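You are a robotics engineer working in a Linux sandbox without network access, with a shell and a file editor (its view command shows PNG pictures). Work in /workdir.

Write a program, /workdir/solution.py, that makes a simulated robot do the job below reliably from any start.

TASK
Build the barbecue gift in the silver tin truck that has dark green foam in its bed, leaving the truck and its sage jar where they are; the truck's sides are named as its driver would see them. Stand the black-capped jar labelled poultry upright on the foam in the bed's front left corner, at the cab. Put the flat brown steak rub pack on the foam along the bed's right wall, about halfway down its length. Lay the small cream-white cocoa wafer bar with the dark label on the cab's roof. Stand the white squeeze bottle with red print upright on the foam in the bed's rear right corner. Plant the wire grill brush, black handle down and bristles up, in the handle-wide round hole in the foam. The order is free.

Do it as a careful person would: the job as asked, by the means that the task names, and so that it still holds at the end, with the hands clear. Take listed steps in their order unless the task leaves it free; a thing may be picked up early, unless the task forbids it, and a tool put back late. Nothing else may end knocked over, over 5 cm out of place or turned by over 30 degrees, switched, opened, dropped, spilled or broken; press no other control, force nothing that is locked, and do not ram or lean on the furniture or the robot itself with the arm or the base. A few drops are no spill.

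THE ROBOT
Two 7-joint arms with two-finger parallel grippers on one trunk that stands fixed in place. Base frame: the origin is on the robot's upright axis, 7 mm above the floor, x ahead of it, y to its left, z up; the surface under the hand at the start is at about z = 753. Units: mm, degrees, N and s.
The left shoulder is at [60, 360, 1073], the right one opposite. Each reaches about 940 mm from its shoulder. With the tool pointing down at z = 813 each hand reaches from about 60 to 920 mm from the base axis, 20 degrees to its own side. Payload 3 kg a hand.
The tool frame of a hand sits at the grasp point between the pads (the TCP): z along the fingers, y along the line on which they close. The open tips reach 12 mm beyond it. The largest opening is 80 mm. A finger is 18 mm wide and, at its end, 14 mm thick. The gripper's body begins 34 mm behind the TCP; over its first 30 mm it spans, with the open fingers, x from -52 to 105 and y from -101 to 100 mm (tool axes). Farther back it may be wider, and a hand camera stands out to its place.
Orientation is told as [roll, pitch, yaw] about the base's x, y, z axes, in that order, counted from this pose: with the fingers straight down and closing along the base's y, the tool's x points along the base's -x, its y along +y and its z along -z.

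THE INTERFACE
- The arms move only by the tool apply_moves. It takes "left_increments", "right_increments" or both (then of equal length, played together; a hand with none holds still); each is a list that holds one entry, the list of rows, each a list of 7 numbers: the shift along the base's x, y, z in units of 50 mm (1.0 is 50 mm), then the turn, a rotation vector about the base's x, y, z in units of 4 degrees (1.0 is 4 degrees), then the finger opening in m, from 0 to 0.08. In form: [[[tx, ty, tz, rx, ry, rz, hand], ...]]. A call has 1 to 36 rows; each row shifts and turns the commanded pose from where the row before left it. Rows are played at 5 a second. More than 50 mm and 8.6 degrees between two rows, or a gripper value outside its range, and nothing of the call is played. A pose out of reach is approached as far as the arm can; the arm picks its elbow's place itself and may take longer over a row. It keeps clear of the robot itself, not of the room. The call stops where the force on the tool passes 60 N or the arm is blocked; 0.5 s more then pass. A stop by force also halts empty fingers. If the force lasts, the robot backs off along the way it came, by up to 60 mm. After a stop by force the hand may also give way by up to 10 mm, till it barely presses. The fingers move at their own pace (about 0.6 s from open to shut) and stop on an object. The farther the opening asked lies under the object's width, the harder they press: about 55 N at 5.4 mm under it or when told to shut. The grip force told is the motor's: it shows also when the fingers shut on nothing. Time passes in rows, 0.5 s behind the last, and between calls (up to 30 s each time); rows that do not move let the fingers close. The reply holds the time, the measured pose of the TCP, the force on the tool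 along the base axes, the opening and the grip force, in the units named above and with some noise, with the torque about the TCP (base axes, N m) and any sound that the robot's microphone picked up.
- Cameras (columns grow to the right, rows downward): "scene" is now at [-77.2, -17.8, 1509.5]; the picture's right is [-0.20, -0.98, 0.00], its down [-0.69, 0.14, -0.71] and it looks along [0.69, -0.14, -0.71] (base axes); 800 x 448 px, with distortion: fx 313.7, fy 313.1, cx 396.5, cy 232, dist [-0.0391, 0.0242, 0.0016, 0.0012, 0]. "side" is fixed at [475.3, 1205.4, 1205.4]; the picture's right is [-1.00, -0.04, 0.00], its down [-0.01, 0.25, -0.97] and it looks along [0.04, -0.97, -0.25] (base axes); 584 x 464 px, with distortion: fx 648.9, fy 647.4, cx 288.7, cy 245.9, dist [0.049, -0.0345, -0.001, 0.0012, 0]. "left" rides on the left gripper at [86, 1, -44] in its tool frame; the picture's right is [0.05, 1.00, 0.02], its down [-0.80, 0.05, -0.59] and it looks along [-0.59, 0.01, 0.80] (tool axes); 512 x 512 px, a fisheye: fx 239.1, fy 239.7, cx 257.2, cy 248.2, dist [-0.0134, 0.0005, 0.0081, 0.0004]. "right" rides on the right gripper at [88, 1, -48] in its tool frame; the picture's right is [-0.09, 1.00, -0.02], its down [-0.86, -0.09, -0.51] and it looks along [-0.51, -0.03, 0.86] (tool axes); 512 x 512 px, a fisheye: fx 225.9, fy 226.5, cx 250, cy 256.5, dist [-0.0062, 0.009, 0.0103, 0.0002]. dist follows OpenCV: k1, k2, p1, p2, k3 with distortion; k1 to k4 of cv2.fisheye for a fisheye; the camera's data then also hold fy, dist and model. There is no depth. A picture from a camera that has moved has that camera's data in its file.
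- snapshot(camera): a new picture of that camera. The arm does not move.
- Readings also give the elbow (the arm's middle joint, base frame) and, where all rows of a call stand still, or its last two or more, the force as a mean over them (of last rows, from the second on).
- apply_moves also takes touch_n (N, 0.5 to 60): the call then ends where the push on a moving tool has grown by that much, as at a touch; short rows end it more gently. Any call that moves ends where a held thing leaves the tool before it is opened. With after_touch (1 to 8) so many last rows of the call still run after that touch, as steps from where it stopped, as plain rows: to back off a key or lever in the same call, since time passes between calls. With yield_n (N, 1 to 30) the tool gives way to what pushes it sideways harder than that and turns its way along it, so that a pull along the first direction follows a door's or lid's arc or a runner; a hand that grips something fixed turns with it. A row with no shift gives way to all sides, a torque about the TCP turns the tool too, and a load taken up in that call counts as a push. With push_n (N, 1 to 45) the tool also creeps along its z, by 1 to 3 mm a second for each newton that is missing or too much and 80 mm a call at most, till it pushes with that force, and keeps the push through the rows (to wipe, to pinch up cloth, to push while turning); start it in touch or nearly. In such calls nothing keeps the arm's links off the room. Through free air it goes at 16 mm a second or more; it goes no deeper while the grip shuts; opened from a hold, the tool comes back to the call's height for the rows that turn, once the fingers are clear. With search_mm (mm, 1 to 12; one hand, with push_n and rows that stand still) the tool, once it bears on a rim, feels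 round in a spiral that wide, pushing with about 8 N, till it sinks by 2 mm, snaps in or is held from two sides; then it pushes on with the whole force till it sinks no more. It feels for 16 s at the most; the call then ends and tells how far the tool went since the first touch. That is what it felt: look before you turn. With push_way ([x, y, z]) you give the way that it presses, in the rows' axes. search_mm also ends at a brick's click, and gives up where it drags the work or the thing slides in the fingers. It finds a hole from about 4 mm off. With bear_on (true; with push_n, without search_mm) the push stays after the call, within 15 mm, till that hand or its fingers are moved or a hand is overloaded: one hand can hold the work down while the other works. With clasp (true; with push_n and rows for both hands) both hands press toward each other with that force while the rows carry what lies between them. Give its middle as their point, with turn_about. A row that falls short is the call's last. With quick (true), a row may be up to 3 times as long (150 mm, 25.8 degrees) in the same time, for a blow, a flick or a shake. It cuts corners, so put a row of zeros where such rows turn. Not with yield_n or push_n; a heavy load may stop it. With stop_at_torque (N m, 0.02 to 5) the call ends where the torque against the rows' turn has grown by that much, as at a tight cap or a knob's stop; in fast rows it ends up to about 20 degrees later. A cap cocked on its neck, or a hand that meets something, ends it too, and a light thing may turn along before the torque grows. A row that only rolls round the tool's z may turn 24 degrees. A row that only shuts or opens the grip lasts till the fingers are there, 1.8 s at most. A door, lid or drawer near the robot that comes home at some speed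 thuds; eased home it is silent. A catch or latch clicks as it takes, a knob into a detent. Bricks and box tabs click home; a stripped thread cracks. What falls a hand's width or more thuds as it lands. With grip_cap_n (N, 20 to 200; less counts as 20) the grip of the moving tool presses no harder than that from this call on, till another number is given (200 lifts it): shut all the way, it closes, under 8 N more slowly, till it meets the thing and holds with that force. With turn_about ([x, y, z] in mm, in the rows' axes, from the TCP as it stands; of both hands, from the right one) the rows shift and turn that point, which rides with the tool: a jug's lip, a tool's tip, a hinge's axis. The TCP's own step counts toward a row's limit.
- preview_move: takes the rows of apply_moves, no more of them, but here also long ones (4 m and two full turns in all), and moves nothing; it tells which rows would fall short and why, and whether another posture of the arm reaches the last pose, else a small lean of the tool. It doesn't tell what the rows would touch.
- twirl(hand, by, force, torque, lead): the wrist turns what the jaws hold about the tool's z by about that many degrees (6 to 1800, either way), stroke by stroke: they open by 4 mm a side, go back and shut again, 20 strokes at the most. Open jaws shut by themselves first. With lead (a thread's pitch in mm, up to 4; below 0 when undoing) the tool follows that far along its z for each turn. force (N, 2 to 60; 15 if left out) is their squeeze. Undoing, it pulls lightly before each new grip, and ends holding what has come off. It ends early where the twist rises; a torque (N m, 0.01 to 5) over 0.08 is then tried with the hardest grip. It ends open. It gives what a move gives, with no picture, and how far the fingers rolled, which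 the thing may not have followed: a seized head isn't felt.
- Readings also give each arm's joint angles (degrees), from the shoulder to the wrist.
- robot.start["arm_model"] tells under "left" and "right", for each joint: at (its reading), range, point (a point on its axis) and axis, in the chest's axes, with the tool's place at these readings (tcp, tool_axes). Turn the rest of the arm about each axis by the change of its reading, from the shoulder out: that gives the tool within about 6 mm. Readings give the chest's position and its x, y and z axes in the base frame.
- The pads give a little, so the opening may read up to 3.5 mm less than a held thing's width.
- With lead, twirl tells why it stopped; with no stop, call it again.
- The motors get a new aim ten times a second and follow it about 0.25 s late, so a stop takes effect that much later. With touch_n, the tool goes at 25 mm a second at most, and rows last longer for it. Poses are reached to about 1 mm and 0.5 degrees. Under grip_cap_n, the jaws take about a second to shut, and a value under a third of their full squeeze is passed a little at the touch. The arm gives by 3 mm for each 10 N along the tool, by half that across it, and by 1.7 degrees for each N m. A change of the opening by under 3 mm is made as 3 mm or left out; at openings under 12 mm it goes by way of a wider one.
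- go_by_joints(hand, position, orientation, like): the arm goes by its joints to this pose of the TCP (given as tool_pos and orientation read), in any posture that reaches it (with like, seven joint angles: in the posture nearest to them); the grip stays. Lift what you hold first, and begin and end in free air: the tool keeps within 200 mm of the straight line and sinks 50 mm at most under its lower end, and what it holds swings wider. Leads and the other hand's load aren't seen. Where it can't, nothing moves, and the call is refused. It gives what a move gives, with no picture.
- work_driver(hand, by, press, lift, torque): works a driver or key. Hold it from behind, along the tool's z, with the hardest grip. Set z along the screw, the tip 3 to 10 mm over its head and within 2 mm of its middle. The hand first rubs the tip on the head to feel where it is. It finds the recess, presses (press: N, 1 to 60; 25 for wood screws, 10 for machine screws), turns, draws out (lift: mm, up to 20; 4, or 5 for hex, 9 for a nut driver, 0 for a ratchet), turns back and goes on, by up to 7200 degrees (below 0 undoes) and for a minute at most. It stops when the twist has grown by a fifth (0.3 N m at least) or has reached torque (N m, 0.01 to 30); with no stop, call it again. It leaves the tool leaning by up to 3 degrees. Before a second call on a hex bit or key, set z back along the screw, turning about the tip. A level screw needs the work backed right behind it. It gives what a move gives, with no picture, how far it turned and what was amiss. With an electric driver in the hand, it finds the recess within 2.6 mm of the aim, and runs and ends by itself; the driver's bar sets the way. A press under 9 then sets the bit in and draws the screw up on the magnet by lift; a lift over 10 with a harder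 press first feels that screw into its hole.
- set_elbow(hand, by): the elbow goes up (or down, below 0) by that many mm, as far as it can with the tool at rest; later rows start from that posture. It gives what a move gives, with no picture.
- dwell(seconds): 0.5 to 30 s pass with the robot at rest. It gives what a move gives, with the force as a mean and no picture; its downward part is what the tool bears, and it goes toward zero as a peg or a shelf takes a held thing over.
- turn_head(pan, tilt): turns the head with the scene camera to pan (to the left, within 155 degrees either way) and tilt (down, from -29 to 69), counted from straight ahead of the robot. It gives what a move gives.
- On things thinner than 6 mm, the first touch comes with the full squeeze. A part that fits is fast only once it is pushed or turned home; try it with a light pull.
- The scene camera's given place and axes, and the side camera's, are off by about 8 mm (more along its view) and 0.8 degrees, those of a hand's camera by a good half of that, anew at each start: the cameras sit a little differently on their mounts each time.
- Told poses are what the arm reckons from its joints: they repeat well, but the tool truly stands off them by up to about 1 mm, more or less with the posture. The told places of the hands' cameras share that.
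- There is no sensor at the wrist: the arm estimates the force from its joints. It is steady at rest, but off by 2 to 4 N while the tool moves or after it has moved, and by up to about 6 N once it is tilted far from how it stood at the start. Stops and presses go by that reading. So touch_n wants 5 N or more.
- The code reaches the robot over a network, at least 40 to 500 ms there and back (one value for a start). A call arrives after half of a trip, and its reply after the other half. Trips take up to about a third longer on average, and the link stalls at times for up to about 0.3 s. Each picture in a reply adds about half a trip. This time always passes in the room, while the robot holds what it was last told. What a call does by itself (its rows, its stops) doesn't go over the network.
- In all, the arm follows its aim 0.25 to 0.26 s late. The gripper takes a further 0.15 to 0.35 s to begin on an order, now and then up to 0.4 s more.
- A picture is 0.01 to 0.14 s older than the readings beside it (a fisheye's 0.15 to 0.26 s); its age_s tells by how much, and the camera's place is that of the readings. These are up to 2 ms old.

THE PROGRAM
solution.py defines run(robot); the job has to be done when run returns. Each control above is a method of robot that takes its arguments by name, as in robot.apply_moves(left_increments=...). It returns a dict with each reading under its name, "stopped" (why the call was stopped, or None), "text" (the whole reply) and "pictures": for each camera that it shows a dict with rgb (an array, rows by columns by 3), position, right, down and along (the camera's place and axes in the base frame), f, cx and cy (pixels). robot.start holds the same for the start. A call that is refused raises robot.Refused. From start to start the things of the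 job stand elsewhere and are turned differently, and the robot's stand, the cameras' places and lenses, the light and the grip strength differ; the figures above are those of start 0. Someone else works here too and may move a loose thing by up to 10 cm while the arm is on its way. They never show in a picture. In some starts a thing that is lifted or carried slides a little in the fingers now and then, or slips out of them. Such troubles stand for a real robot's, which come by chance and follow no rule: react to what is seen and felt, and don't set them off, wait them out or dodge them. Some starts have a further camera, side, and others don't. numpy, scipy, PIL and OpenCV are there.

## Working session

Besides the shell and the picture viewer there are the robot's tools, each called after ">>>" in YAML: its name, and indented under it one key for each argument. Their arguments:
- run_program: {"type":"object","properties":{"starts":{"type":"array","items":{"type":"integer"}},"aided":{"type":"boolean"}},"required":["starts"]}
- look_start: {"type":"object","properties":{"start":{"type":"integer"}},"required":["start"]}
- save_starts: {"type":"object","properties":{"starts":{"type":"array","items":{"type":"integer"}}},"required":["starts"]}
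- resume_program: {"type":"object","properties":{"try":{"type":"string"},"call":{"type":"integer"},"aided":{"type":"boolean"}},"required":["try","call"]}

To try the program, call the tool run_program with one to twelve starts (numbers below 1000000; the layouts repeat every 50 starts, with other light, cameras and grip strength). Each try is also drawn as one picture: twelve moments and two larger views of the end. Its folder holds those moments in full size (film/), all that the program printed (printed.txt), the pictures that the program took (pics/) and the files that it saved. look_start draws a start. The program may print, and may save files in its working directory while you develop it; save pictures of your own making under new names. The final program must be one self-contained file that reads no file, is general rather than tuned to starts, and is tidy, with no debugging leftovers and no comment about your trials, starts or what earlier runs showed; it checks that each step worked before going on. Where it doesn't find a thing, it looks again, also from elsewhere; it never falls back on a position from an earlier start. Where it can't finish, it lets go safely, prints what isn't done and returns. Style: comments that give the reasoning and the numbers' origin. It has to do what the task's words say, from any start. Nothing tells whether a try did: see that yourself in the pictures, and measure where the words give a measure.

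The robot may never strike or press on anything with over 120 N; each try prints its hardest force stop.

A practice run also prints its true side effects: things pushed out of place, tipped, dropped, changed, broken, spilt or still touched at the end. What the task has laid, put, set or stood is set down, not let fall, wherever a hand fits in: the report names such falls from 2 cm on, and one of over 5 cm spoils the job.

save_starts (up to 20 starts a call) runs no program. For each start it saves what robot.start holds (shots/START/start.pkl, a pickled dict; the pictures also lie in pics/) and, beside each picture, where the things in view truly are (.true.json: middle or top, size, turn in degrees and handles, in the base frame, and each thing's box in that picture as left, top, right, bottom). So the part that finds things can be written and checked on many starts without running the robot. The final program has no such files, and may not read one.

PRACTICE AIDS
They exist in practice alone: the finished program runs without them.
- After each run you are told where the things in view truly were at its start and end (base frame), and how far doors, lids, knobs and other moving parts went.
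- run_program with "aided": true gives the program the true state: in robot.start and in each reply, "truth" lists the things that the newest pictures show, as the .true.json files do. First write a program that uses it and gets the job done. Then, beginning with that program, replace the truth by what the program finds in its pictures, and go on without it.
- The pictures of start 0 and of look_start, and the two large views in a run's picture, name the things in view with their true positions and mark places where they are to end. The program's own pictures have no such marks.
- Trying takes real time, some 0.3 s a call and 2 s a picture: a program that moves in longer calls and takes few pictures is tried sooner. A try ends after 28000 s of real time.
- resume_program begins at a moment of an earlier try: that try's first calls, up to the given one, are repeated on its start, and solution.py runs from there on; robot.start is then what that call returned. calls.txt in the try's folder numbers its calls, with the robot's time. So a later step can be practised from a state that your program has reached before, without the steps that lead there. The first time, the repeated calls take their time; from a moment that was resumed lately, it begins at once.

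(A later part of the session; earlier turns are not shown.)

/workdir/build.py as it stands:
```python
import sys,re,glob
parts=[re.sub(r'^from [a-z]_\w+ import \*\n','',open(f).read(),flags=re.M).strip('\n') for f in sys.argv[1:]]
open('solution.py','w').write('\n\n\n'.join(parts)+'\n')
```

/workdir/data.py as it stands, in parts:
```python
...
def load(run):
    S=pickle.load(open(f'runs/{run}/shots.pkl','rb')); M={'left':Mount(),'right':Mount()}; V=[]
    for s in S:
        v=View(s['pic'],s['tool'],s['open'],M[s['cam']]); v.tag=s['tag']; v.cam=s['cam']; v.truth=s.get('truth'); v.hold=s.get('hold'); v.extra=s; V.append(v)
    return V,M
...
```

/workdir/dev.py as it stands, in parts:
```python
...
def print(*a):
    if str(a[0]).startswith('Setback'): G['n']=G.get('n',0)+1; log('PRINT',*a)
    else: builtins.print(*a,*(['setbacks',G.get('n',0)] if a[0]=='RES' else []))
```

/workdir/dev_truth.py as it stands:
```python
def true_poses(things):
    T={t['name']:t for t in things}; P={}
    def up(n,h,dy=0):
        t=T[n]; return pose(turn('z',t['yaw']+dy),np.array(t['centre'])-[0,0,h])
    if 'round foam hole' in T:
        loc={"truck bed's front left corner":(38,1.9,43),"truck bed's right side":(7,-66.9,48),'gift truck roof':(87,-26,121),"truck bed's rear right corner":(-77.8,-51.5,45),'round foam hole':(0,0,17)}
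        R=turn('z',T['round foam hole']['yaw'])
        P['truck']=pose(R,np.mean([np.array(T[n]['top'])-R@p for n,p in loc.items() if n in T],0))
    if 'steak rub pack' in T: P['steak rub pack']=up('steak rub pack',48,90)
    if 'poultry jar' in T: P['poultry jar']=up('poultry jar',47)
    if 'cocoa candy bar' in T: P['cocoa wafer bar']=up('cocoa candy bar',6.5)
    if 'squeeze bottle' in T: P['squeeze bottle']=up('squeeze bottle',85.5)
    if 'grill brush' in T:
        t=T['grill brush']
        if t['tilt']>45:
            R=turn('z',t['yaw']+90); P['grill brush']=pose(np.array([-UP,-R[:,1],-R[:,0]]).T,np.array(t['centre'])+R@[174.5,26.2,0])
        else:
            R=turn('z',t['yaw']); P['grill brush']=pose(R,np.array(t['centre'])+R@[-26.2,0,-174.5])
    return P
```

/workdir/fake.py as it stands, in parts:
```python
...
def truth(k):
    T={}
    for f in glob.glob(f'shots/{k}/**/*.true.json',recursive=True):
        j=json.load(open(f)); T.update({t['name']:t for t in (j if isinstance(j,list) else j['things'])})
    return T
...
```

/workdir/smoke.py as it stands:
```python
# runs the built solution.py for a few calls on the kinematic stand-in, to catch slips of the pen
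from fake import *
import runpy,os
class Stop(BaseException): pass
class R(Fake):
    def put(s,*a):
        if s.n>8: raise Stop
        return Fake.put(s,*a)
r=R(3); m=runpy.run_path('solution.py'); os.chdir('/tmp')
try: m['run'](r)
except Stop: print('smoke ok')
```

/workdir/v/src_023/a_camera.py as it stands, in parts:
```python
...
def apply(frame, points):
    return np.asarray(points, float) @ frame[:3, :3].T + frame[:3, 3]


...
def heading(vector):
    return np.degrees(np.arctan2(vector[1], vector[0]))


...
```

```bash
cd /workdir && cat src/e_plan.py; cat fk.sh; cat mc.sh
```

```text
from d_arm import *
# ----------------------------------------------------------------------------------------------
# Planning
# ----------------------------------------------------------------------------------------------

TALLEST = 220       # the bottle
LIFT = 45           # clears the flat things on the table, yet is under the 5 cm that a thing may fall
HANDY = (480, 60)   # a place on the table where both arms work with ease
# The most that each joint turns in one move: little enough for go_by_joints to stay on a straight line.
STRIDE = np.array([45, 35, 45, 45, 60, 50, 100])


def lamp_gap(points):
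    """The distance to the corner of the room behind the right shoulder, where a ring lamp stands.

    The ring leans towards the table. The arms stay before a plane of that slant, and away from the
    pole, with some 150 mm to spare for how the robot stands.
    """
    ring = (points - [-190, -390, 1405]) @ [0.44, 0.58, -0.68]
    return np.minimum(ring, Box((-900, 130), (-1500, -720), (0, 2500)).distance(points))


class Station:
    """A tool pose at which a thing is taken or let go, with the ways in and out."""

    def __init__(self, where, tool, clear, above):
        self.where = where      # the thing's pose, spun to suit the grip
        self.tool = tool
        self.clear = clear      # where the empty hand comes from or goes to
        self.above = above      # where the loaded hand comes from or goes to
        self.cost = 0.0
        self.posture = None     # at `above`


Move = collections.namedtuple("Move", "cost arm thing take give")


class Planner:
    """Knows what stands where, and finds grips, postures and paths that keep clear of it."""

    def __init__(self, arms, things, table):
        self.arms, self.things, self.table = arms, things, table
        self.clutter = None

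    def known(self, *but):
        return [thing for thing in self.things if thing.pose is not None and thing not in but]

    def in_truck(self, where):
        return self.things[0].distance(at_height(where, self.table + 20)[:3, 3]) < 0

    def gaps(self, points, without=None):
        """The distance from points to the nearest thing other than `without`."""
        if self.clutter is None:        # nothing is known yet
            return points[..., 2] - self.table - TALLEST
        return np.min([obstacle.distance(points) for obstacle in [self.clutter, *self.known(without)]], 0)

    def hand_gap(self, tools, opening, without=None, tips_down=False):
        points, radii = hand_balls(opening)
        points = carried(tools, points)
        over_table = points[..., 2] - self.table
        over_table[:, :16] += 9.5 * tips_down       # the fingers may feel their way down to the table
        return (np.minimum(self.gaps(points, without), over_table) - radii).min(1)

    def arm_gap(self, arm, postures):
        """How far the arm's links keep from the things, the room and the rest of the robot."""
        centres, radii = arm.chain.balls(postures)
        gaps = self.gaps(centres, arm.held), centres[..., 2] - self.table, lamp_gap(centres)
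        gap = (np.min(gaps, 0) - radii).min(1)
        # The hand as three spheres, against the other arm and both arms' columns.
        hand, hand_radii = np.array([[30, 0, -60], [0, 0, -120], [0, 0, -220]]), [95, 100, 70]
        centres = np.hstack([centres[:, 4:], carried(arm.chain.forward(postures)[0], hand)])
        radii = np.r_[radii[4:], hand_radii]
        for other in self.arms:
            column = Cylinder(60, (0, other.chain.shoulder[2] + 40), other.chain.shoulder[:2])
            gap = np.minimum(gap, (column.distance(centres) - radii).min(1))
            if other.side != arm.side:
                theirs, sizes = other.chain.balls(other.posture[None])
                theirs, sizes = np.vstack([theirs[0], apply(other.tool, hand)]), np.r_[sizes, hand_radii]
                between = np.linalg.norm(centres[:, :, None] - theirs, axis=-1) - sizes
                gap = np.minimum(gap, (between.min(2) - radii).min(1))
        return gap

    def load_gap(self, arm, tools):
        """How far the hand and what it holds keep from the table and the other things."""
        gap = self.hand_gap(tools, arm.opening, arm.held)
        if arm.held:
            points = carried(tools, apply(arm.hold, arm.held.skin()))
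            gap = np.minimum(gap, np.minimum(self.gaps(points, arm.held), points[..., 2] - self.table).min(1))
        return gap

    def whole_gap(self, arm, postures):
        # The links' spheres have 20 mm of room in them already.
        return np.minimum(self.arm_gap(arm, postures) + 20, self.load_gap(arm, arm.chain.forward(postures)[0]))

    def postures_at(self, arm, tool, like=None):
        """The clear postures for a tool pose, the easiest to get to first; or only the one near `like`."""
        seeds = np.vstack([arm.posture, arm.chain.seeds(tool)]) if like is None else [like]
        postures, arrived = arm.chain.solve(tool, seeds)
        postures = postures[arrived & (self.whole_gap(arm, postures) > 0) & (self.arm_gap(arm, postures) > 5)]
        return postures[np.argsort(arm.chain.strain(postures) + np.abs(postures - arm.posture).sum(1) / 150)]

    def paths(self, arm, start, target):
        """Ways between two postures: the joints' straight line, then raised and bent ones.

        A load goes round what is in its way rather than over it, so that it would not fall far.
        """
        shares = np.linspace(0, 1, max(5, int((np.abs(target - start) / STRIDE).max()) + 3))
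        line = straight = start + shares[:, None] * (target - start)
        tools = arm.chain.forward(line)[0]
        lowest = carried(tools, apply(arm.hold, arm.held.skin()) if arm.held else np.zeros((1, 3)))[..., 2].min(1)
        if not arm.held or lowest.max() < lowest[[0, -1]].max() + 25:
            yield [start, target]
        first, last = tools[[0, -1], :3, 3]
        overhang, aside = tools[:, 2, 3] - lowest, unit(np.cross(last - first, UP))
        bends = [(0, 0.5), *itertools.product((-60, 60, -120, 120, -190, 190, -270, 270), (0.25, 0.5, 0.75))]
        shapes = itertools.product((0, 25, 50, 85, 130, 190, 260, 330), bends)
        bend_cost = 0.2 if arm.held else 3
        for rise, (bend, peak) in sorted(shapes, key=lambda shape: shape[0] + bend_cost * abs(shape[1][0])):
            tools[:, :3, 3] = first + np.outer(shares, last - first)
            tools[:, :3, 3] += np.outer(np.interp(shares, [0, peak, 1], [0, bend, 0]), aside)
            level = min(lowest[[0, -1]].min() + rise, self.table + TALLEST + 180 - overhang.max())
            tools[:, 2, 3] = overhang + np.maximum(np.interp(shares, [0, 1], lowest[[0, -1]]), level)
            if self.load_gap(arm, tools[1:-1]).min() > 10:
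                line = arm.chain.solve(tools, straight, 30)[0]
                yield [start, *line, target]

    def detours(self, arm, start, target, knots_along):
        """Ways found at random: from each end, clear steps are added on till two of them can be joined."""
        random, trees = np.random.default_rng(0), ([[start]], [[target]])
        for k in range(600):
            grown, other = trees[k % 2], trees[1 - k % 2]
            way = grown[random.integers(len(grown))]
            new = np.clip(way[-1] + 0.3 * STRIDE * random.normal(size=7), arm.chain.low + 8, arm.chain.high - 8)
            if knots_along([way[-1], new]):
                grown.append(way + [new])
                whole = grown[-1] + min(other, key=lambda rest: np.abs(rest[-1] - new).sum())[::-1]
                yield whole[::-1] if k % 2 else whole

    def path(self, arm, target, is_tight):
        """Postures that lead clear of everything to the target, or None."""
        def knots_along(corners):
            knots = corners[:1]
            for corner in corners[1:]:
                strides = (np.abs(corner - knots[-1]) / STRIDE).max()
                if strides > 0.005:
                    knots += list(np.linspace(knots[-1], corner, int(strides) + 2)[1:])
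            fine = np.vstack([np.linspace(a, b, 16) for a, b in zip(knots, knots[1:])] + corners[-1:])
            # Near an end that has less room than is wanted, most of what that end has will do.
            from_ends = np.linalg.norm(arm.chain.forward(fine)[0][:, None, :3, 3] - end_places, axis=2)
            need = np.minimum(room, (np.minimum(end_gaps, 0.75 * end_gaps) - 1 + 0.1 * from_ends).min(1))
            is_clear = all((self.whole_gap(arm, fine[::step]) >= need[::step]).all() for step in (6, 1))
            return knots[1:] if is_clear else None

        # The room is for the arm model's 6 mm, the cells' 8 mm and the swing between the postures checked.
        ends, room = np.array([arm.posture, target]), 18 if is_tight else 30
        end_gaps, end_places = self.whole_gap(arm, ends), arm.chain.forward(ends)[0][:, :3, 3]
        ways = itertools.chain(self.paths(arm, *ends), self.detours(arm, *ends, knots_along) if is_tight else [])
        return first_found(map(knots_along, ways))

    def route(self, arm, tool, like=None, insist=False):
        """Postures that lead the hand to a pose, or None. If one insists, a tight or winding way will do."""
        choices = itertools.product([False] + [True] * insist, self.postures_at(arm, tool, like)[:5])
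        return first_found(self.path(arm, posture, is_tight) for is_tight, posture in choices)

    def stations(self, arm, thing, where, grip, opening, rise):
        """The ways for this arm to hold the thing at the pose `where` with this grip, the best first."""
        found = []
        for spin in thing.spins():
            tool = where @ spin @ grip
            if tool[2, 2] > 0.1:        # the fingers would point upwards
                continue
            exits = []
            for way in (-tool[:3, 2], unit(0.5 * where[:3, 2] - tool[:3, 2])):
                steps = [shifted(tool, k * rise * UP) for k in (0.15, 0.3, 0.6, 1)]
                steps += [shifted(tool, k * way) for k in (0, 8, 20, 40, 60)]
                exits.append((self.hand_gap(np.array(steps), opening, thing, True).min() - len(exits), steps[-1]))
            gap, clear = max(exits, key=merit_of)
            if gap > 0.8:
                found.append((tool, clear, shifted(tool, rise * UP), where @ spin, 3 * max(0, 1 - gap / 18) ** 2))
        if not found:
            return []
        seeds = [arm.chain.seeds(entry[0]) for entry in found]
        owner = np.repeat(np.arange(len(found)), len(seeds[0]))
        postures = np.vstack(seeds)
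        cost = np.array([entry[4] for entry in found], float)[owner]
        for k in range(3):
            goals = np.array([entry[k] for entry in found])[owner]
            postures, good = arm.chain.solve(goals, postures, margin=6 if k else 10)
            good &= (self.arm_gap(arm, postures) > 12) & (postures[:, 3] > 34)
            cost += arm.chain.strain(postures) / 3
            owner, postures, cost = owner[good], postures[good], cost[good]
            if not len(owner):
                return []
        stations = []
        for k in np.argsort(cost)[:60]:
            stations.append(Station(found[owner[k]][3], *found[owner[k]][:3]))
            stations[-1].cost, stations[-1].posture = cost[k], postures[k]
        return stations

    def gives(self, arm, thing, goal, grip):
        """Into the truck, a thing comes with its foot 20 mm over the cab's roof."""
        rise = max(30, self.table + ROOF + 20 - goal[2, 3]) if self.in_truck(goal) else LIFT
        return self.stations(arm, thing, goal, grip, thing.width + thing.play, rise)

    def transfers(self, arms, thing, goals):
        """For each goal, the best move of each arm that can bring the thing there, the cheaper one first."""
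        takes = {}
        for goal in goals:
            moves = []
            for arm in arms:
                best = Move(np.inf, arm, thing, None, None)
                for rank, grip in enumerate(thing.grips_for(goal)):
                    key = arm, grip.tobytes()
                    if best.cost < 0.4 * rank + 1:
                        break
                    if key not in takes:
                        takes[key] = self.stations(arm, thing, thing.pose, grip, thing.gape, LIFT)
                    for take, give in itertools.product(takes[key], takes[key] and self.gives(arm, thing, goal, grip)):
                        # Setting down needs the most ease; 300 degrees of joint travel weigh as a slight strain.
                        travel = np.abs(take.posture - give.posture).sum()
                        cost = 0.4 * rank + take.cost + 1.5 * give.cost + travel / 300
                        best = min(best, Move(cost, arm, thing, take, give), key=merit_of)
                moves += [best] if best.take else []
            yield from sorted(moves, key=merit_of)

    def shoves(self, thing):
        """Where the shut fingers could begin and end a push that gets a lying thing into the open; the best first."""
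        skin, ways = apply(thing.pose, thing.skin()), circle(1, 0, 24)
        for way in ways[np.argsort(-self.gaps(thing.place + 60 * ways, thing))]:
            room = [self.gaps(skin + k * way, thing).min() for k in (0, 15, 35, 60)]
            if min(room) < min(room[0] - 1, 20):
                continue
            behind = next(point for point in (thing.place - k * way for k in itertools.count(0, 2))
                          if thing.distance(point) > 22)       # the shut tips are 17 mm from middle to corner
            for tilt, aside in itertools.product((0, 25, 50), range(0, 360, 30)):
                start = pose(leaning(heading(way) + aside, tilt), (*behind[:2], self.table + 18))
                down, along = (np.array([shifted(start, k * step) for k in range(0, 71, 10)]) for step in (UP, way))
                if self.hand_gap(down, 0, None, True).min() > 3 and self.hand_gap(along, 0, thing, True).min() > 3:
                    yield start, along[-1]

    def free_spots(self, thing, near, count, pitch):
        """Places on the bare table, away from the other things, the nearest first."""
        spots = self.clutter.ground[self.clutter.elbow_room > 40]
        spots = spots[np.min([other.distance(spots + 20 * UP) for other in self.known(thing)], 0) > 60]
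        for _ in range(count):
            if len(spots):
                spot = spots[np.linalg.norm(spots - near, axis=1).argmin()]
                yield spot
                spots = spots[np.linalg.norm(spots - spot, axis=1) > pitch]

    def stages(self, thing):
        """Poses in which the thing can be left on the table for a while. What stands is never laid down."""
        for rest in thing.rests[:1] if thing.pose[2, 2] > 0.9 else thing.rests:
            rest = shifted(rest, apply(rest, thing.middle) * [-1, -1, 0])
            for spot in self.free_spots(thing, (*HANDY, self.table), 16, 70):
                for yaw in (180, 90, -90, 0) if thing.has_heading(rest) else [0]:
                    stage = pose(turn("z", heading(spot - self.arms[0].chain.shoulder) + yaw), spot) @ rest
                    points = apply(stage, thing.skin())
                    if self.gaps(points, thing).min() > 25 and np.median(self.clutter.room_at(points)) > 30:
                        yield stage
(OMP_NUM_THREADS=1 python3 ${1:-fake.py} 0 9 > v/f0.txt 2>&1 &  OMP_NUM_THREADS=1 python3 ${1:-fake.py} 10 19 > v/f1.txt 2>&1; wait); cat v/f0.txt v/f1.txt | uniq
(OMP_NUM_THREADS=1 timeout 570 python3 mc.py 0 $@ > v/f0.txt 2>&1 &  OMP_NUM_THREADS=1 timeout 570 python3 mc.py 1 $@ > v/f1.txt 2>&1; wait); cat v/f0.txt v/f1.txt | grep -v '^OK'; cat v/f0.txt v/f1.txt | grep -c '^OK'
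```

```bash
cd /workdir && time sh fk.sh
```

```text
0 3 bar:l 0.6/2.9 h53 v2 pack:l 0.0/2.3 h49 v2 jar:l 0.0/0.5 h51 v2 bottle:l 0.0/0.5 h51 v2 brush:l 0.3/0.1 h49 v2 159 15s
1 3 bar:l 0.4/2.2 h52 v2 pack:l 0.0/0.0 h69 v2 jar:l 0.0/0.0 h51 v2 bottle:l 0.0/0.0 h52 v2 brush:l 0.3/0.2 h49 v2 163 12s
2 3 bar:l 0.5/2.5 h73 v2 pack:l 0.0/0.0 h70 v2 jar:l 0.0/0.7 h51 v2 bottle:l 0.0/0.0 h51 v2 brush:l 0.3/0.1 h49 v2 163 13s
3 3 bar:l 0.9/2.4 h52 v2 pack:l 0.0/0.1 h69 v2 jar:l 0.0/0.0 h51 v2 bottle:l 0.0/0.1 h51 v2 brush:l 0.3/0.2 h49 v2 158 13s
4 3 bar:l 0.6/2.2 h52 v2 pack:r* 0.6/0.0 pack:l 0.3/0.0 h49 v2 jar:l 0.0/0.0 h50 v2 bottle:l 0.0/0.0 h52 v2 brush:l 0.4/0.1 h49 v2 180 15s
5 3 bar:l 0.4/2.3 h52 v2 pack:l 0.8/0.0 h58 v2 jar:l 0.0/0.5 h51 v2 bottle:l 0.0/0.1 h52 v2 brush:l 0.4/0.1 h49 v2 151 14s
6 3 bar:l 0.4/2.7 h133 v2 pack:l 0.0/0.6 h81 v2 jar:l 0.0/0.3 h51 v2 bottle:l 0.0/0.2 h52 v2 brush:l 0.3/0.1 h49 v2 170 15s
7 3 bar:l 0.3/2.2 h52 v2 pack:l 0.0/0.0 h70 v2 jar:l 0.0/0.1 h50 v2 bottle:l 0.0/0.0 h52 v2 brush:l 0.3/0.2 h49 v2 156 11s
8 3 bar:l 0.4/2.3 h52 v2 pack:l 0.0/0.0 h49 v2 jar:l 0.0/0.0 h51 v2 bottle:l 0.0/0.0 h52 v2 brush:l 0.4/0.1 h49 v2 154 12s
9 3 bar:l 0.7/2.6 h53 v2 pack:l 0.0/0.1 h49 v2 jar:l 0.0/0.6 h51 v2 bottle:l 0.0/0.1 h52 v2 brush:l 0.3/0.1 h49 v2 160 15s
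10 3 bar:l 0.4/2.4 h132 v2 pack:l 2.7/0.0 h70 v2 jar:l 0.0/0.0 h50 v2 bottle:l 0.0/0.0 h51 v2 brush:l 0.3/0.2 h49 v2 177 14s
11 3 bar:l 0.4/2.6 h53 v2 pack:l 2.9/0.5 h50 v2 jar:l 0.0/0.8 h51 v2 bottle:l 0.0/0.1 h52 v2 brush:l 0.4/0.1 h49 v2 159 14s
12 3 bar:l 1.7/2.4 h52 v2 pack:l 0.0/0.1 h70 v2 jar:l 0.0/0.0 h51 v2 bottle:l 0.0/0.1 h52 v2 brush:l 0.3/0.2 h49 v2 167 12s
13 3 bar:l 0.3/2.4 h52 v2 pack:l 0.0/0.0 h49 v2 jar:l 0.0/0.1 h51 v2 bottle:l 0.0/0.0 h51 v2 brush:l 0.3/0.1 h49 v2 151 12s
14 3 bar:l 0.6/2.6 h53 v2 pack:l 0.0/0.0 h76 v2 jar:l 0.0/0.7 h51 v2 bottle:l 0.0/0.0 h52 v2 brush:l 0.3/0.1 h49 v2 162 13s
15 3 bar:l 0.3/2.3 h52 v2 pack:l 0.0/0.6 h49 v2 jar:l 0.0/0.5 h51 v2 bottle:l 0.0/0.1 h52 v2 brush:l 0.3/0.2 h49 v2 163 16s
16 3 bar:l 0.4/2.5 h53 v2 pack:l 0.0/0.0 h70 v2 jar:l 0.0/0.0 h51 v2 bottle:l 0.0/0.0 h52 v2 brush:l 0.3/0.1 h49 v2 156 12s
17 3 bar:l 0.4/2.4 h52 v2 pack:l 0.0/0.1 h70 v2 jar:l 0.0/0.0 h51 v2 bottle:l 0.0/0.1 h52 v2 brush:l 0.4/0.2 h49 v2 154 10s
18 3 jar:r* 0.0/0.0 bar:l 0.4/2.2 h53 v2 pack:l 1.2/0.5 h76 v2 jar:l 0.0/0.6 h58 v2 bottle:l 0.1/0.0 h51 v2 brush:l 0.3/0.1 h49 v2 183 17s
19 3 bar:l 0.7/2.6 h53 v2 pack:l 2.4/0.0 h50 v2 jar:l 0.0/0.0 h50 v2 bottle:l 0.0/0.0 h51 v2 brush:l 0.4/0.1 h49 v2 159 13s
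real	2m15.588s
user	4m26.013s
sys	0m0.913s
```

```bash
cd /workdir && cat fk2.py; cat fake.py; cat dev.py; cat x_t.py
```

```text
from fake import *
import os
class K(J):
    def tweak(s):
        x,y,yaw=s.to; c=apply(s.truck.pose,(38,2,0)); M=pose(turn('z',yaw-heading(s.truck.pose[:3,0])),(x,y,0))@pose(place=-c*[1,1,0])
        for t in s.planner.things: t.pose=M@t.pose
        s.out=[s.to,len(s.look_into_truck(3))]
O=int(os.environ.get('O',0))
for k in range(int(sys.argv[1]),int(sys.argv[2])+1):
    t0=time.time(); j=K(Fake(k)); j.T=truth(k); n=k+O
    j.to=list(itertools.product((740,800,860),(-100,-50,0,280),(60,76)))[n%24]
    try: j.run()
    except (Setback,RuntimeError) as e: print('FAIL',e)
    print(k,*[o for o in j.out if str(o)[0]!='h' and o!='v2'],'%.0fs'%(time.time()-t0),flush=True)
# offline kinematic stand-in: true poses, no pictures. usage: fake.py first last
from data import *
import json,f_job
class Fake:
    class Refused(Exception): pass
    def __init__(s,k):
        s.start=pickle.load(open(f'shots/{k}/start.pkl','rb')); s.r=dict(s.start); s.ch={h:Chain(s.start,h) for h in('left','right')}; s.n=0; s.w=0
    def put(s,h,q):
        T=s.ch[h].forward(q[None])[0][0]; s.n+=1
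        if getattr(s,'arm',0) and s.arm.held: s.top=max(s.top,apply(T@s.arm.hold,s.arm.held.skin())[:,2].min()-s.tb)
        s.r.update({h+'_joint angles':q,h+'_tool_pos':T[:3,3],h+'_orientation':Rotation.from_matrix(T[:3,:3]@TOOL_DOWN).as_euler('xyz',degrees=True),'stopped':None}); return s.r
    def go_by_joints(s,hand,position,orientation,like): return s.put(hand,np.array(like))
    def dwell(s,seconds): return s.r
    def snapshot(s,camera): return s.start
    def apply_moves(s,**k):
        h='left' if 'left_increments' in k else 'right'; q=np.array(s.r[h+'_joint angles'],float); T=s.ch[h].forward(q[None])[0][0]
        for row in k[h+'_increments'][0]:
            T=pose(Rotation.from_rotvec(np.array(row[3:6])*4,degrees=True).as_matrix()@T[:3,:3],T[:3,3]+np.array(row[:3])*50)
        s.r[h+'_opening']=row[6]*1000 or s.w; s.r[h+'_grasp_force']=20*(row[6]==0)
        return s.put(h,s.ch[h].solve(T,q[None],margin=0)[0][0])
def truth(k):
    T={}
    for f in glob.glob(f'shots/{k}/**/*.true.json',recursive=True):
        j=json.load(open(f)); T.update({t['name']:t for t in (j if isinstance(j,list) else j['things'])})
    return T
class NoC:
    def __init__(s,z): s.ground=lattice(np.arange(330,720,8),np.arange(-300,400,8),[z]); s.elbow_room=np.full(len(s.ground),99)
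    def distance(s,p): return p[...,2]-600
    def room_at(s,p): return p[...,0]-200
f_job.fit_in_hand=lambda t,h,v:(1,h)
class J(Job):
    def survey(s):
        s.look_round(); T=s.T; P=true_poses(list(T.values())); s.truck.pose=P['truck']; s.out=[len(s.look_into_truck(3))]
        for t in s.planner.things: t.pose=P[t.name]
        s.planner.things+=[Jar(pose(place=np.array(T[n]['centre'])-[0,0,47])) for n in('garlic jar','paprika jar') if n in T]
        s.planner.table=P['truck'][2,3]; s.planner.clutter=NoC(s.planner.table); s.is_jar_chosen=True; s.tweak()
    def tweak(s): pass
    def follow(s,t,*a,**k): s.robot.w=t.width; return True
    def inspect(s,*a,**k):
        s.out.append('v%d'%len(s.look_into_truck(2))); s.truck.touched=False
        for t in s.gifts: t.confirmed=True
    def look_past_load(s,arm,*a,**k): pass
    def bring_to_truck(s,*a): r=Job.bring_to_truck(s,*a); s.out.append('h%d'%s.robot.top if r else 'NOLOOKOUT'); return r
    def pick_up(s,arm,*a): Job.pick_up(s,arm,*a); s.robot.top=0; s.robot.arm=arm; s.robot.tb=s.planner.table
    def lower(s,arm,tool,*a,**k): arm.slide(tool); return True
    def search(s,t): pass
    def shove(s,t):
        old=Arm.feel; P=[]
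        def f(a,g,*b,**k): P.append(g[:3,3]); return old(a,g,*b,**k)
        Arm.feel=f
        try: r=Job.shove(s,t)
        finally: Arm.feel=old
        s.out.append('SHOVE' if r else 'noshove')
        if r: t.pose=shifted(t.pose,(P[1]-P[0])*[.87,.87,0])
        return r
    def plan(s,t):
        r=Job.plan(s,t); s.out.append('%s:%s%s %.1f/%.1f'%(r.thing.name.split()[-1],r.arm.side[0],'' if s.planner.in_truck(r.give.where) else '*',r.take.cost,r.give.cost)); return r
if __name__=='__main__':
    for k in range(int(sys.argv[1]),int(sys.argv[2])+1):
        t0=time.time(); j=J(Fake(k)); j.T=truth(k)
        try: j.run()
        except (Setback,RuntimeError) as e: print('FAIL',e)
        print(k,*j.out,j.robot.n,'%.0fs'%(time.time()-t0),flush=True)
# ---- development harness (never part of the final file)
import pickle,sys,time,traceback
np.set_printoptions(linewidth=220,suppress=True)
SH=[]; G={'truth':{}}
def log(*a):
    with open('log.txt','a') as f: builtins.print('%6.1f'%G['job'].left.readings['t'],*a,file=f)
TN={'cocoa wafer bar':'cocoa candy bar'}
def truth_of(thing):
    for t in G.get('last') or []:
        if t['name']==TN.get(thing.name,thing.name): return t
def inhand(arm):
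    t=arm.held and truth_of(arm.held)
    return 'inhand %s tilt %s'%(apply(inverse(arm.tool),t['centre']).round(1),t['tilt']) if t else ''
def err(thing):
    try:
        P=true_poses(list(G['truth'].values()))[thing.name]
        return 'err %s yaw %.1f'%((thing.place-apply(P,thing.middle)).round(1),(heading(thing.pose[:3,1])-heading(P[:3,1])+90)%180-90)
    except Exception as e: return 'at %s'%(None if thing.pose is None else thing.place.round())
def wrap(cls,name):
    def deco(f):
        old=getattr(cls,name); setattr(cls,name,lambda *a,**k:f(old,*a,**k))
    return deco
def note(reply):
    G['last']=reply.get('truth')
    for t in G['last'] or []:
        n=t['name']; o=G['truth'].get(n)
        if o and 'centre' in t and n in('poultry jar','steak rub pack','cocoa candy bar','squeeze bottle','grill brush','tin gift truck','garlic jar','paprika jar'):
            d=np.subtract(t['centre'],o['centre'])
            if np.abs(d).max()>1.5 and not any(a.held and TN.get(a.held.name,a.held.name)==n for a in G['job'].arms): log('   TRUE MOVE',n,d,'tilt',t['tilt'])
        G['truth'][n]=t
@wrap(Arm,'call')
def _(old,arm,control,**k):
    try: return old(arm,control,**k)
    finally:
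        r=arm.readings; note(r)
        if control!='dwell': log('   .',arm.side[0],[f.name for f in traceback.extract_stack() if f.name not in('_','<lambda>','play')][-1],arm.tool[:3,3].round(1),arm.posture.round().astype(int),'F',arm.reading('wrist_force'),'o',arm.opening,arm.reading('grasp_force'),(r['stopped'] or '')[:30],inhand(arm))
@wrap(Arm,'view')
def _(old,arm,reply):
    v=old(arm,reply)
    if 'job' in G: note(reply)
    tag=[f.name for f in traceback.extract_stack() if f.name not in('_','<lambda>','look','look_at','<listcomp>')][-1]+' '+G.get('thing','')
    SH.append(dict(pic=reply['pictures'][arm.side],cam=arm.side,tag=tag,tool=arm.tool,open=arm.opening,truth=reply.get('truth'),hold=arm.hold if arm.held else None,held=arm.held and arm.held.name,error=arm.mount.error,
      poses=[(type(t).__name__,t.pose,t.placed) for t in G['job'].planner.things] if 'job' in G else None))
    if 'job' in G: log('  look',len(SH)-1,tag)
    return v
@wrap(Survey,'sightings')
def _(old,s,thing,*a,**k):
    keep=thing.least_merit; thing.least_merit=keep*0.6; r=old(s,thing,*a,**k); thing.least_merit=keep
    log('  sightings',thing.name,len(s.views),[(round(float(m),2),apply(w,thing.middle).round().tolist()) for m,w in r]); return [e for e in r if e[0]>keep]
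@wrap(Job,'follow')
def _(old,job,thing,view):
    r=old(job,thing,view); log(' follow',thing.name,r,err(thing)); return r
@wrap(Job,'inspect')
def _(old,job):
    old(job); log(' INSPECT',err(job.truck),[int(t.confirmed) for t in job.gifts if t.placed])
_fit=fit
def fit(thing,*a,**k):
    r=_fit(thing,*a,**k)
    if sys._getframe(1).f_code.co_name in('inspect','truck_in'): log('  FIT',thing.name,len(a[1]),'%.2f'%r[1],np.round(apart(r[0],a[0]),1))
    return r
_rp=reads_poultry
def reads_poultry(*a):
    r=_rp(*a); log(' LABEL %.2f'%r,a[0].place.round()); return r
@wrap(Job,'survey')
def _(old,job):
    old(job)
    for t in job.planner.things: log('SURVEY',t.name,err(t))
@wrap(Job,'plan')
def _(old,job,thing):
    t0=time.time(); r=old(job,thing); log('  PLAN',r.arm.side,r.thing.name,'to',r.give.where[:3,3].round(),'%.1f: %.1f %.1f tilt %d az %d'%(r.cost,r.take.cost,r.give.cost,round(angle_between(r.give.tool[:3,2],-UP)),round(heading(r.give.tool[:3,2])-heading(job.truck.pose[:3,0]))),'%.1fs'%(time.time()-t0)); return r
@wrap(Job,'go')
def _(old,job,arm,tool,*a,**k):
    r=old(job,arm,tool,*a,**k)
    if not r: log('  NOWAY',arm.side,tool[:3,3].round(),len(job.planner.postures_at(arm,tool)),job.planner.hand_gap(tool[None],arm.opening,arm.held).round())
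    return r
@wrap(Job,'advance')
def _(old,job,thing):
    G['thing']=thing.name; log('DELIVER',thing.name)
    try: return old(job,thing)
    except Setback as e: log('SETBACK',e); raise
_fih=fit_in_hand
def fit_in_hand(thing,hold,view):
    r=_fih(thing,hold,view); d=inverse(hold)@r[1]; t=truth_of(thing)
    log(' HOLD',thing.name,'e %.2f foot'%r[0],d[:3,3].round(1),'rot',Rotation.from_matrix(d[:3,:3]).as_rotvec(degrees=True).round(1),'tilt %.1f true'%angle_between((view.tool@r[1])[:3,2],UP),t and t['tilt']); return r
def result(job):
    P=true_poses(list(G['truth'].values()))
    if 'truck' in P: print('RES',' '.join('%s %s/%s'%(t.name.split()[-1],(inverse(P['truck'])@P[t.name]-t.goal)[:3,3].round().astype(int).tolist(),G['truth'][TN.get(t.name,t.name)]['tilt']) for t in job.gifts if t.name in P and t.pose is not None))
def main(job): job.run()
def run(robot):
    G['job']=job=Job(robot); note(robot.start)
    try: main(job); result(job)
    except Exception: log(traceback.format_exc()); print(traceback.format_exc()[-200:])
    finally: pickle.dump(SH,open('shots.pkl','wb'))
import builtins
def print(*a):
    if str(a[0]).startswith('Setback'): G['n']=G.get('n',0)+1; log('PRINT',*a)
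    else: builtins.print(*a,*(['setbacks',G.get('n',0)] if a[0]=='RES' else []))
def run(robot):
    arm=Arm(robot,'left',dict(robot.start)); arm.asked_opening=0.0
    ims=[]
    for d in ([0,0,130],[-170,0,0],[0,0,-140]):
        arm.slide(shifted(arm.tool,d)); robot.dwell(seconds=0.5); r=robot.snapshot(camera='left'); ims.append(r['pictures']['left']['rgb'])
    print([(t['name'][-5:],t['centre']) for t in r['truth'] if 'shred' in t['name']])
    cv2.imwrite('m.png',np.hstack(ims)[:,:,::-1])
```

```bash
cd /workdir && time O=4 sh fk.sh fk2.py | cut -c1-200
```

```text
0 (740, 0, 60) 3 bar:l 1.0/2.3 pack:l 0.0/0.0 jar:l 0.0/0.1 bottle:l 0.0/0.2 brush:l 0.3/0.1 14s
1 (740, 0, 76) 3 bar:l 0.4/2.2 pack:r* 0.1/0.0 pack:l 0.1/0.0 jar:l 0.0/0.0 bottle:l 0.0/0.0 brush:l 0.3/0.9 17s
2 (740, 280, 60) 3 bar:l 0.6/3.1 pack:l 0.1/0.5 jar:l 0.0/0.0 bottle:l 0.0/0.0 brush:l 1.2/0.0 15s
3 (740, 280, 76) 3 bar:l 1.7/2.3 pack:l 0.0/0.0 jar:l 0.0/0.0 bottle:l 0.0/0.0 brush:l 0.4/0.2 14s
4 (800, -100, 60) 3 bar:l 0.5/2.5 pack:r 1.6/0.5 jar:l 0.0/2.1 bottle:r 0.0/0.0 brush:l 0.4/0.1 20s
5 (800, -100, 76) 3 bar:l 1.1/2.8 pack:r 0.1/0.0 jar:l 0.0/2.1 bottle:r 0.0/0.1 brush:l 0.4/0.1 18s
6 (800, -50, 60) 3 bar:l 0.4/2.6 pack:r 0.0/0.0 jar:l 0.0/2.0 bottle:l 0.0/1.0 brush:l 0.3/0.1 19s
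7 (800, -50, 76) 3 bar:l 0.4/2.6 pack:r 0.8/0.0 jar:l 0.0/1.4 bottle:r* 0.0/0.0 bottle:l 0.0/4.5 brush:l 0.3/0.4 49s
8 (800, 0, 60) 3 bar:l 0.5/2.6 pack:r* 0.3/0.0 pack:l 0.6/1.9 jar:l 0.0/0.5 bottle:l 0.0/0.5 brush:l 0.4/0.1 21s
9 (800, 0, 76) 3 bar:l 0.5/2.4 pack:r* 0.0/0.0 pack:l 0.5/2.9 jar:l 0.0/0.3 bottle:l 3.5/0.7 brush:l 0.3/0.9 22s
10 (800, 280, 60) 3 bar:l 0.5/3.5 pack:l 0.0/0.5 jar:l 0.0/0.5 bottle:l 0.0/0.0 brush:l 0.6/0.0 16s
11 (800, 280, 76) 3 bar:l 0.9/2.4 pack:l 0.4/0.5 jar:l 0.0/0.0 bottle:l 0.0/0.0 brush:l 0.4/0.1 14s
Setback: its place is out of reach
Not done: the cocoa wafer bar is not in the truck.
12 (860, -100, 60) 3 pack:r 0.0/0.7 jar:r 0.1/0.7 bottle:r 0.0/0.0 brush:l 0.3/2.2 22s
13 (860, -100, 76) 3 bar:r 2.1/2.7 pack:r 0.0/1.3 jar:r 0.0/0.9 bottle:r 0.0/0.0 brush:r 0.3/0.0 20s
Setback: its place is out of reach
Not done: the cocoa wafer bar is not in the truck.
14 (860, -50, 60) 3 pack:r 0.0/2.9 jar:l 0.0/2.5 bottle:r 0.0/0.0 brush:l 0.3/0.2 21s
15 (860, -50, 76) 3 bar:l 0.4/3.2 pack:r 0.0/2.6 jar:l 0.0/4.0 bottle:r 0.0/0.0 brush:l 0.3/0.9 20s
Setback: its place is out of reach
Not done: the steak rub pack is not in the truck.
16 (860, 0, 60) 3 bar:l 0.4/3.1 jar:l 0.0/2.1 bottle:l 0.0/4.6 brush:l 0.3/0.1 23s
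Setback: its place is out of reach
Not done: the steak rub pack is not in the truck.
17 (860, 0, 76) 3 bar:l 0.5/2.5 jar:l 0.0/2.1 bottle:r 0.0/0.1 brush:l 0.3/0.3 24s
18 (860, 280, 60) 3 jar:l* 0.0/0.0 bar:l 0.6/3.3 pack:l 1.3/1.3 jar:l 0.0/0.5 bottle:l 0.1/0.5 brush:l 0.3/0.0 21s
19 (860, 280, 76) 3 bar:l 0.5/2.7 pack:l 2.5/0.5 jar:l 0.0/0.3 bottle:l 0.0/0.1 brush:l 0.3/0.1 17s
real	3m29.551s
user	6m41.182s
sys	0m0.903s
```

```bash
cd /workdir && cat > t65.py <<'E'
from fake import *
for k in range(20):
    P=true_poses(list(truth(k).values())); T=P['truck']
    print(k,apply(T,(38,2,0)).round(),round(heading(T[:3,0])),end=' | ')
E
python3 t65.py; ls runs | tail -20; ls runs/024_start26; cat runs/024_start26/printed.txt | head
```

```text
0 [848.  88. 753.] 61 | 1 [743.  28. 765.] 67 | 2 [781.  61. 755.] 65 | 3 [781. 158. 758.] 67 | 4 [762.  68. 761.] 67 | 5 [806. 107. 758.] 67 | 6 [839. 142. 757.] 66 | 7 [787.  97. 758.] 73 | 8 [786. 211. 752.] 74 | 9 [787.  76. 768.] 63 | 10 [766. 179. 760.] 68 | 11 [839. 235. 766.] 72 | 12 [781. 189. 758.] 69 | 13 [808. 245. 768.] 75 | 14 [797.  99. 765.] 66 | 15 [811.  73. 763.] 73 | 16 [784. 130. 766.] 71 | 17 [770. 127. 751.] 65 | 18 [770.  -3. 757.] 64 | 19 [753. 259. 756.] 74 | 022_start56
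022_start62
022_start63
022_start65
022_start66
023_start20
023_start21
023_start22
023_start23
023_start24
023_start50
024_start25
024_start26
024_start27
024_start28
024_start29
024_start30
025_start23
025_start26
025_start28
calls.txt
film
film.png
pics
printed.txt
solution.py
Setback: the steak rub pack isn't where it was
Not done: the steak rub pack is not in the truck.
```

```bash
cd /workdir && grep -h "SURVEY\|PLAN" runs/025_start26/log.txt | head -20; cat > t66.py <<'E'
import pickle,glob
from data import *
for r in ('025_start26','025_start23','025_start28'):
    SH=pickle.load(open(f'runs/{r}/shots.pkl','rb')); T={}
    for s in SH[:14]:
        for t in s['truth'] or []: T[t['name']]=t
    P=true_poses(list(T.values()))['truck']; print(r,apply(P,(38,2,0)).round(),round(heading(P[:3,0])))
E
python3 t66.py
```

```text
 126.8 SURVEY truck err [ 0.3  0.4 -0.5] yaw -0.2
 126.8 SURVEY cocoa wafer bar err [1.1 1.3 0. ] yaw -1.5
 126.8 SURVEY steak rub pack err [-0.7  0.3 -0.5] yaw 2.4
 126.8 SURVEY poultry jar at None
 126.8 SURVEY squeeze bottle err [-0.   0.2  0. ] yaw -23.0
 126.8 SURVEY grill brush err [ 0.1 -0.3 -0.5] yaw 0.0
 126.8 SURVEY poultry jar err [ 0.5  1.  -0.5] yaw 32.0
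 126.8 SURVEY poultry jar err [  89.  -800.5   -0.5] yaw 32.0
 126.8 SURVEY poultry jar err [  75.  -731.4   -0.5] yaw 32.0
 170.4   PLAN left cocoa wafer bar to [856. -28. 891.] 6.4: 0.6 2.7 tilt 35 az -90 0.5s
 258.5   PLAN left steak rub pack to [515.  34. 776.] 5.4: 0.1 0.3 tilt 15 az -97 164.8s
 348.9   PLAN left steak rub pack to [515.  34. 776.] 0.2: 0.1 0.1 tilt 5 az 83 183.3s
 427.6   PLAN left steak rub pack to [515.  34. 776.] 0.2: 0.1 0.1 tilt 5 az 83 178.5s
 502.4   PLAN left steak rub pack to [515.  34. 776.] 0.2: 0.1 0.1 tilt 5 az 83 172.0s
 577.2   PLAN left steak rub pack to [515.  34. 776.] 0.2: 0.1 0.1 tilt 5 az 83 166.7s
 655.1   PLAN left steak rub pack to [515.  34. 776.] 0.2: 0.1 0.1 tilt 5 az 83 169.7s
 751.6   PLAN right steak rub pack to [515.  34. 776.] 0.3: 0.1 0.1 tilt 5 az 83 175.6s
 833.8   PLAN left poultry jar to [806. -59. 813.] 5.0: 0.0 2.1 tilt 30 az -60 13.6s
 908.9   PLAN left squeeze bottle to [ 797. -188.  815.] 4.2: 0.5 2.1 tilt 78 az -135 2.3s
 980.6   PLAN left grill brush to [789. -95. 787.] 1.3: 0.3 0.1 tilt 80 az -120 0.6s
025_start26 [806. -59. 770.] 62
025_start23 [808. 128. 765.] 62
025_start28 [807.  97. 751.] 74
```

```bash
cd /workdir && python3 build.py src/[a-f]_*.py dev_truth.py dev.py && python3 smoke.py
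```

```text
smoke ok
```

>>> run_program:
  starts: [76]
  aided: true

```text
start 76: the program ran to its end; ended at 887 s after 391 calls; force stops 0; side effects: none; picture: runs/026_start76/film.png
truly, at the start (base frame, mm): poultry jar middle [570.0, 238.0, 817.0], turned -32.0 degrees; truck bed's front left corner top [806.0, -58.0, 813.0], turned 62.0 degrees; steak rub pack middle [277.0, -291.0, 818.0], turned -48.0 degrees; truck bed's right side top [852.0, -118.0, 818.0], turned 62.0 degrees; cocoa candy bar middle [521.0, -50.0, 776.0], turned -156.0 degrees; gift truck roof top [854.0, -28.0, 891.0], turned 62.0 degrees; squeeze bottle middle [627.0, -221.0, 855.0], turned -157.0 degrees; truck bed's rear right corner top [798.0, -186.0, 815.0], turned 62.0 degrees; grill brush middle [387.0, -179.0, 783.0], turned -89.0 degrees; round foam hole top [790.0, -93.0, 787.0], turned 62.0 degrees; cap tether middle [617.0, -239.0, 954.0]; nozzle tip cap middle [627.0, -221.0, 979.0], turned -157.0 degrees; nozzle cap middle [627.0, -221.0, 955.0], turned -157.0 degrees; jar cap middle [570.0, 238.0, 858.0], turned -32.0 degrees; jar cap middle [645.0, -493.0, 858.0], turned -84.0 degrees; paper shred tuft middle [541.0, -467.0, 780.0]
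truly, at the end (base frame, mm): poultry jar middle [806.0, -61.0, 860.0], turned -16.0 degrees; truck bed's front left corner top [806.0, -61.0, 813.0], turned 62.0 degrees; steak rub pack middle [844.0, -139.0, 866.0], turned 62.0 degrees; truck bed's right side top [852.0, -121.0, 818.0], turned 62.0 degrees; cocoa candy bar middle [855.0, -29.0, 897.0], turned 152.0 degrees; gift truck roof top [853.0, -30.0, 891.0], turned 62.0 degrees; squeeze bottle middle [798.0, -191.0, 900.0], turned -157.0 degrees; truck bed's rear right corner top [798.0, -188.0, 815.0], turned 62.0 degrees; grill brush middle [813.0, -82.0, 961.0], turned 29.0 degrees; round foam hole top [789.0, -95.0, 787.0], turned 62.0 degrees; glue gun switch middle [616.0, -827.0, 868.0], slid to 0.0 (shut 0.0, open 9.0); hot glue stick middle [632.0, -821.0, 857.0], turned 48.0 degrees; box lid middle [701.0, 482.0, 866.0], turned -121.0 degrees; hot glue gun middle [608.0, -830.0, 823.0], turned 22.0 degrees; hot glue stick middle [641.0, -662.0, 827.0], turned -125.0 degrees; hot glue stick middle [636.0, -638.0, 827.0], turned 146.0 degrees
truly, parts that move: glue gun trigger turns from 0 (shut) to 26 (open) degrees: -0 at the start, -0 to -0 on the way, -0 at the end; gift truck front left wheel turns from 0 (shut) to 360 (open) degrees: -0 at the start, -5.6 to -0 on the way, -5.6 at the end; gift truck rear left wheel turns from 0 (shut) to 360 (open) degrees: -0 at the start, -5.7 to -0 on the way, -5.7 at the end; glue gun switch slides from 0 (shut) to 9 (open) mm: 0 at the start, 0 to 0 on the way, 0 at the end; gift truck rear right wheel turns from 0 (shut) to 360 (open) degrees: -5.6 at the start, -5.6 to -5.6 on the way, -5.6 at the end
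RES bar [1, 1, 0]/0 pack [-1, 1, 0]/0 jar [1, 0, 0]/0 bottle [-3, -1, 0]/2 brush [1, 0, 0]/0 setbacks 3
```

```bash
cd /workdir; cp v/solution_023.py solution.py; grep -h "PLAN\|SETBACK\|TRUE MOVE\|INSPECT\|HOLD" runs/026_start76/log.txt | cut -c1-170
```

```text
 164.4   PLAN left cocoa wafer bar to [856. -28. 890.] 6.5: 0.6 2.7 tilt 35 az -90 0.9s
 244.5  INSPECT err [-0.1 -0.1 -0.6] yaw -0.3 [1]
 250.9   PLAN right steak rub pack to [ 845. -139.  817.] 4.2: 1.5 0.5 tilt 32 az -90 6.4s
 271.9 SETBACK the steak rub pack isn't where it was
 330.4   PLAN right steak rub pack to [ 845. -139.  817.] 4.0: 1.3 0.5 tilt 32 az -90 18.3s
 431.1  INSPECT err [-0.1 -0.1 -0.6] yaw -0.4 [1, 1]
 431.1   PLAN left poultry jar to [805. -61. 812.] 5.1: 0.0 2.1 tilt 30 az -60 7.6s
 462.7 SETBACK the poultry jar slipped out of the fingers
 464.6    TRUE MOVE poultry jar [-5. -1. -2.] tilt 90
 505.1   PLAN right poultry jar to [476.  62. 769.] 2.9: 0.2 0.0 tilt 70 az 38 22.6s
 526.1 SETBACK the poultry jar isn't where it was
 575.7   PLAN right poultry jar to [476.  62. 769.] 3.2: 0.0 0.0 tilt 80 az -67 23.5s
 642.5   PLAN left poultry jar to [805. -61. 812.] 5.1: 0.0 2.1 tilt 30 az -60 17.6s
 725.0  INSPECT err [ 0.1 -0.1 -0.6] yaw -0.2 [1, 1, 1]
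 725.0   PLAN left squeeze bottle to [ 797. -188.  814.] 4.2: 0.4 2.2 tilt 78 az -135 3.4s
 777.1    TRUE MOVE squeeze bottle [ 1. -4. -1.] tilt 2
 794.0  INSPECT err [ 0.1 -0.1 -0.6] yaw -0.1 [1, 1, 1, 1]
 794.0   PLAN left grill brush to [789. -95. 786.] 1.3: 0.3 0.1 tilt 80 az -120 1.4s
 830.7  HOLD grill brush e 0.86 foot [-3.5 -1.3  0. ] rot [-0.2  0.9 -0. ] tilt 1.3 true 1
 882.1  INSPECT err [-0.4  0.  -0.6] yaw 0.0 [1, 1, 1, 1, 1]
```

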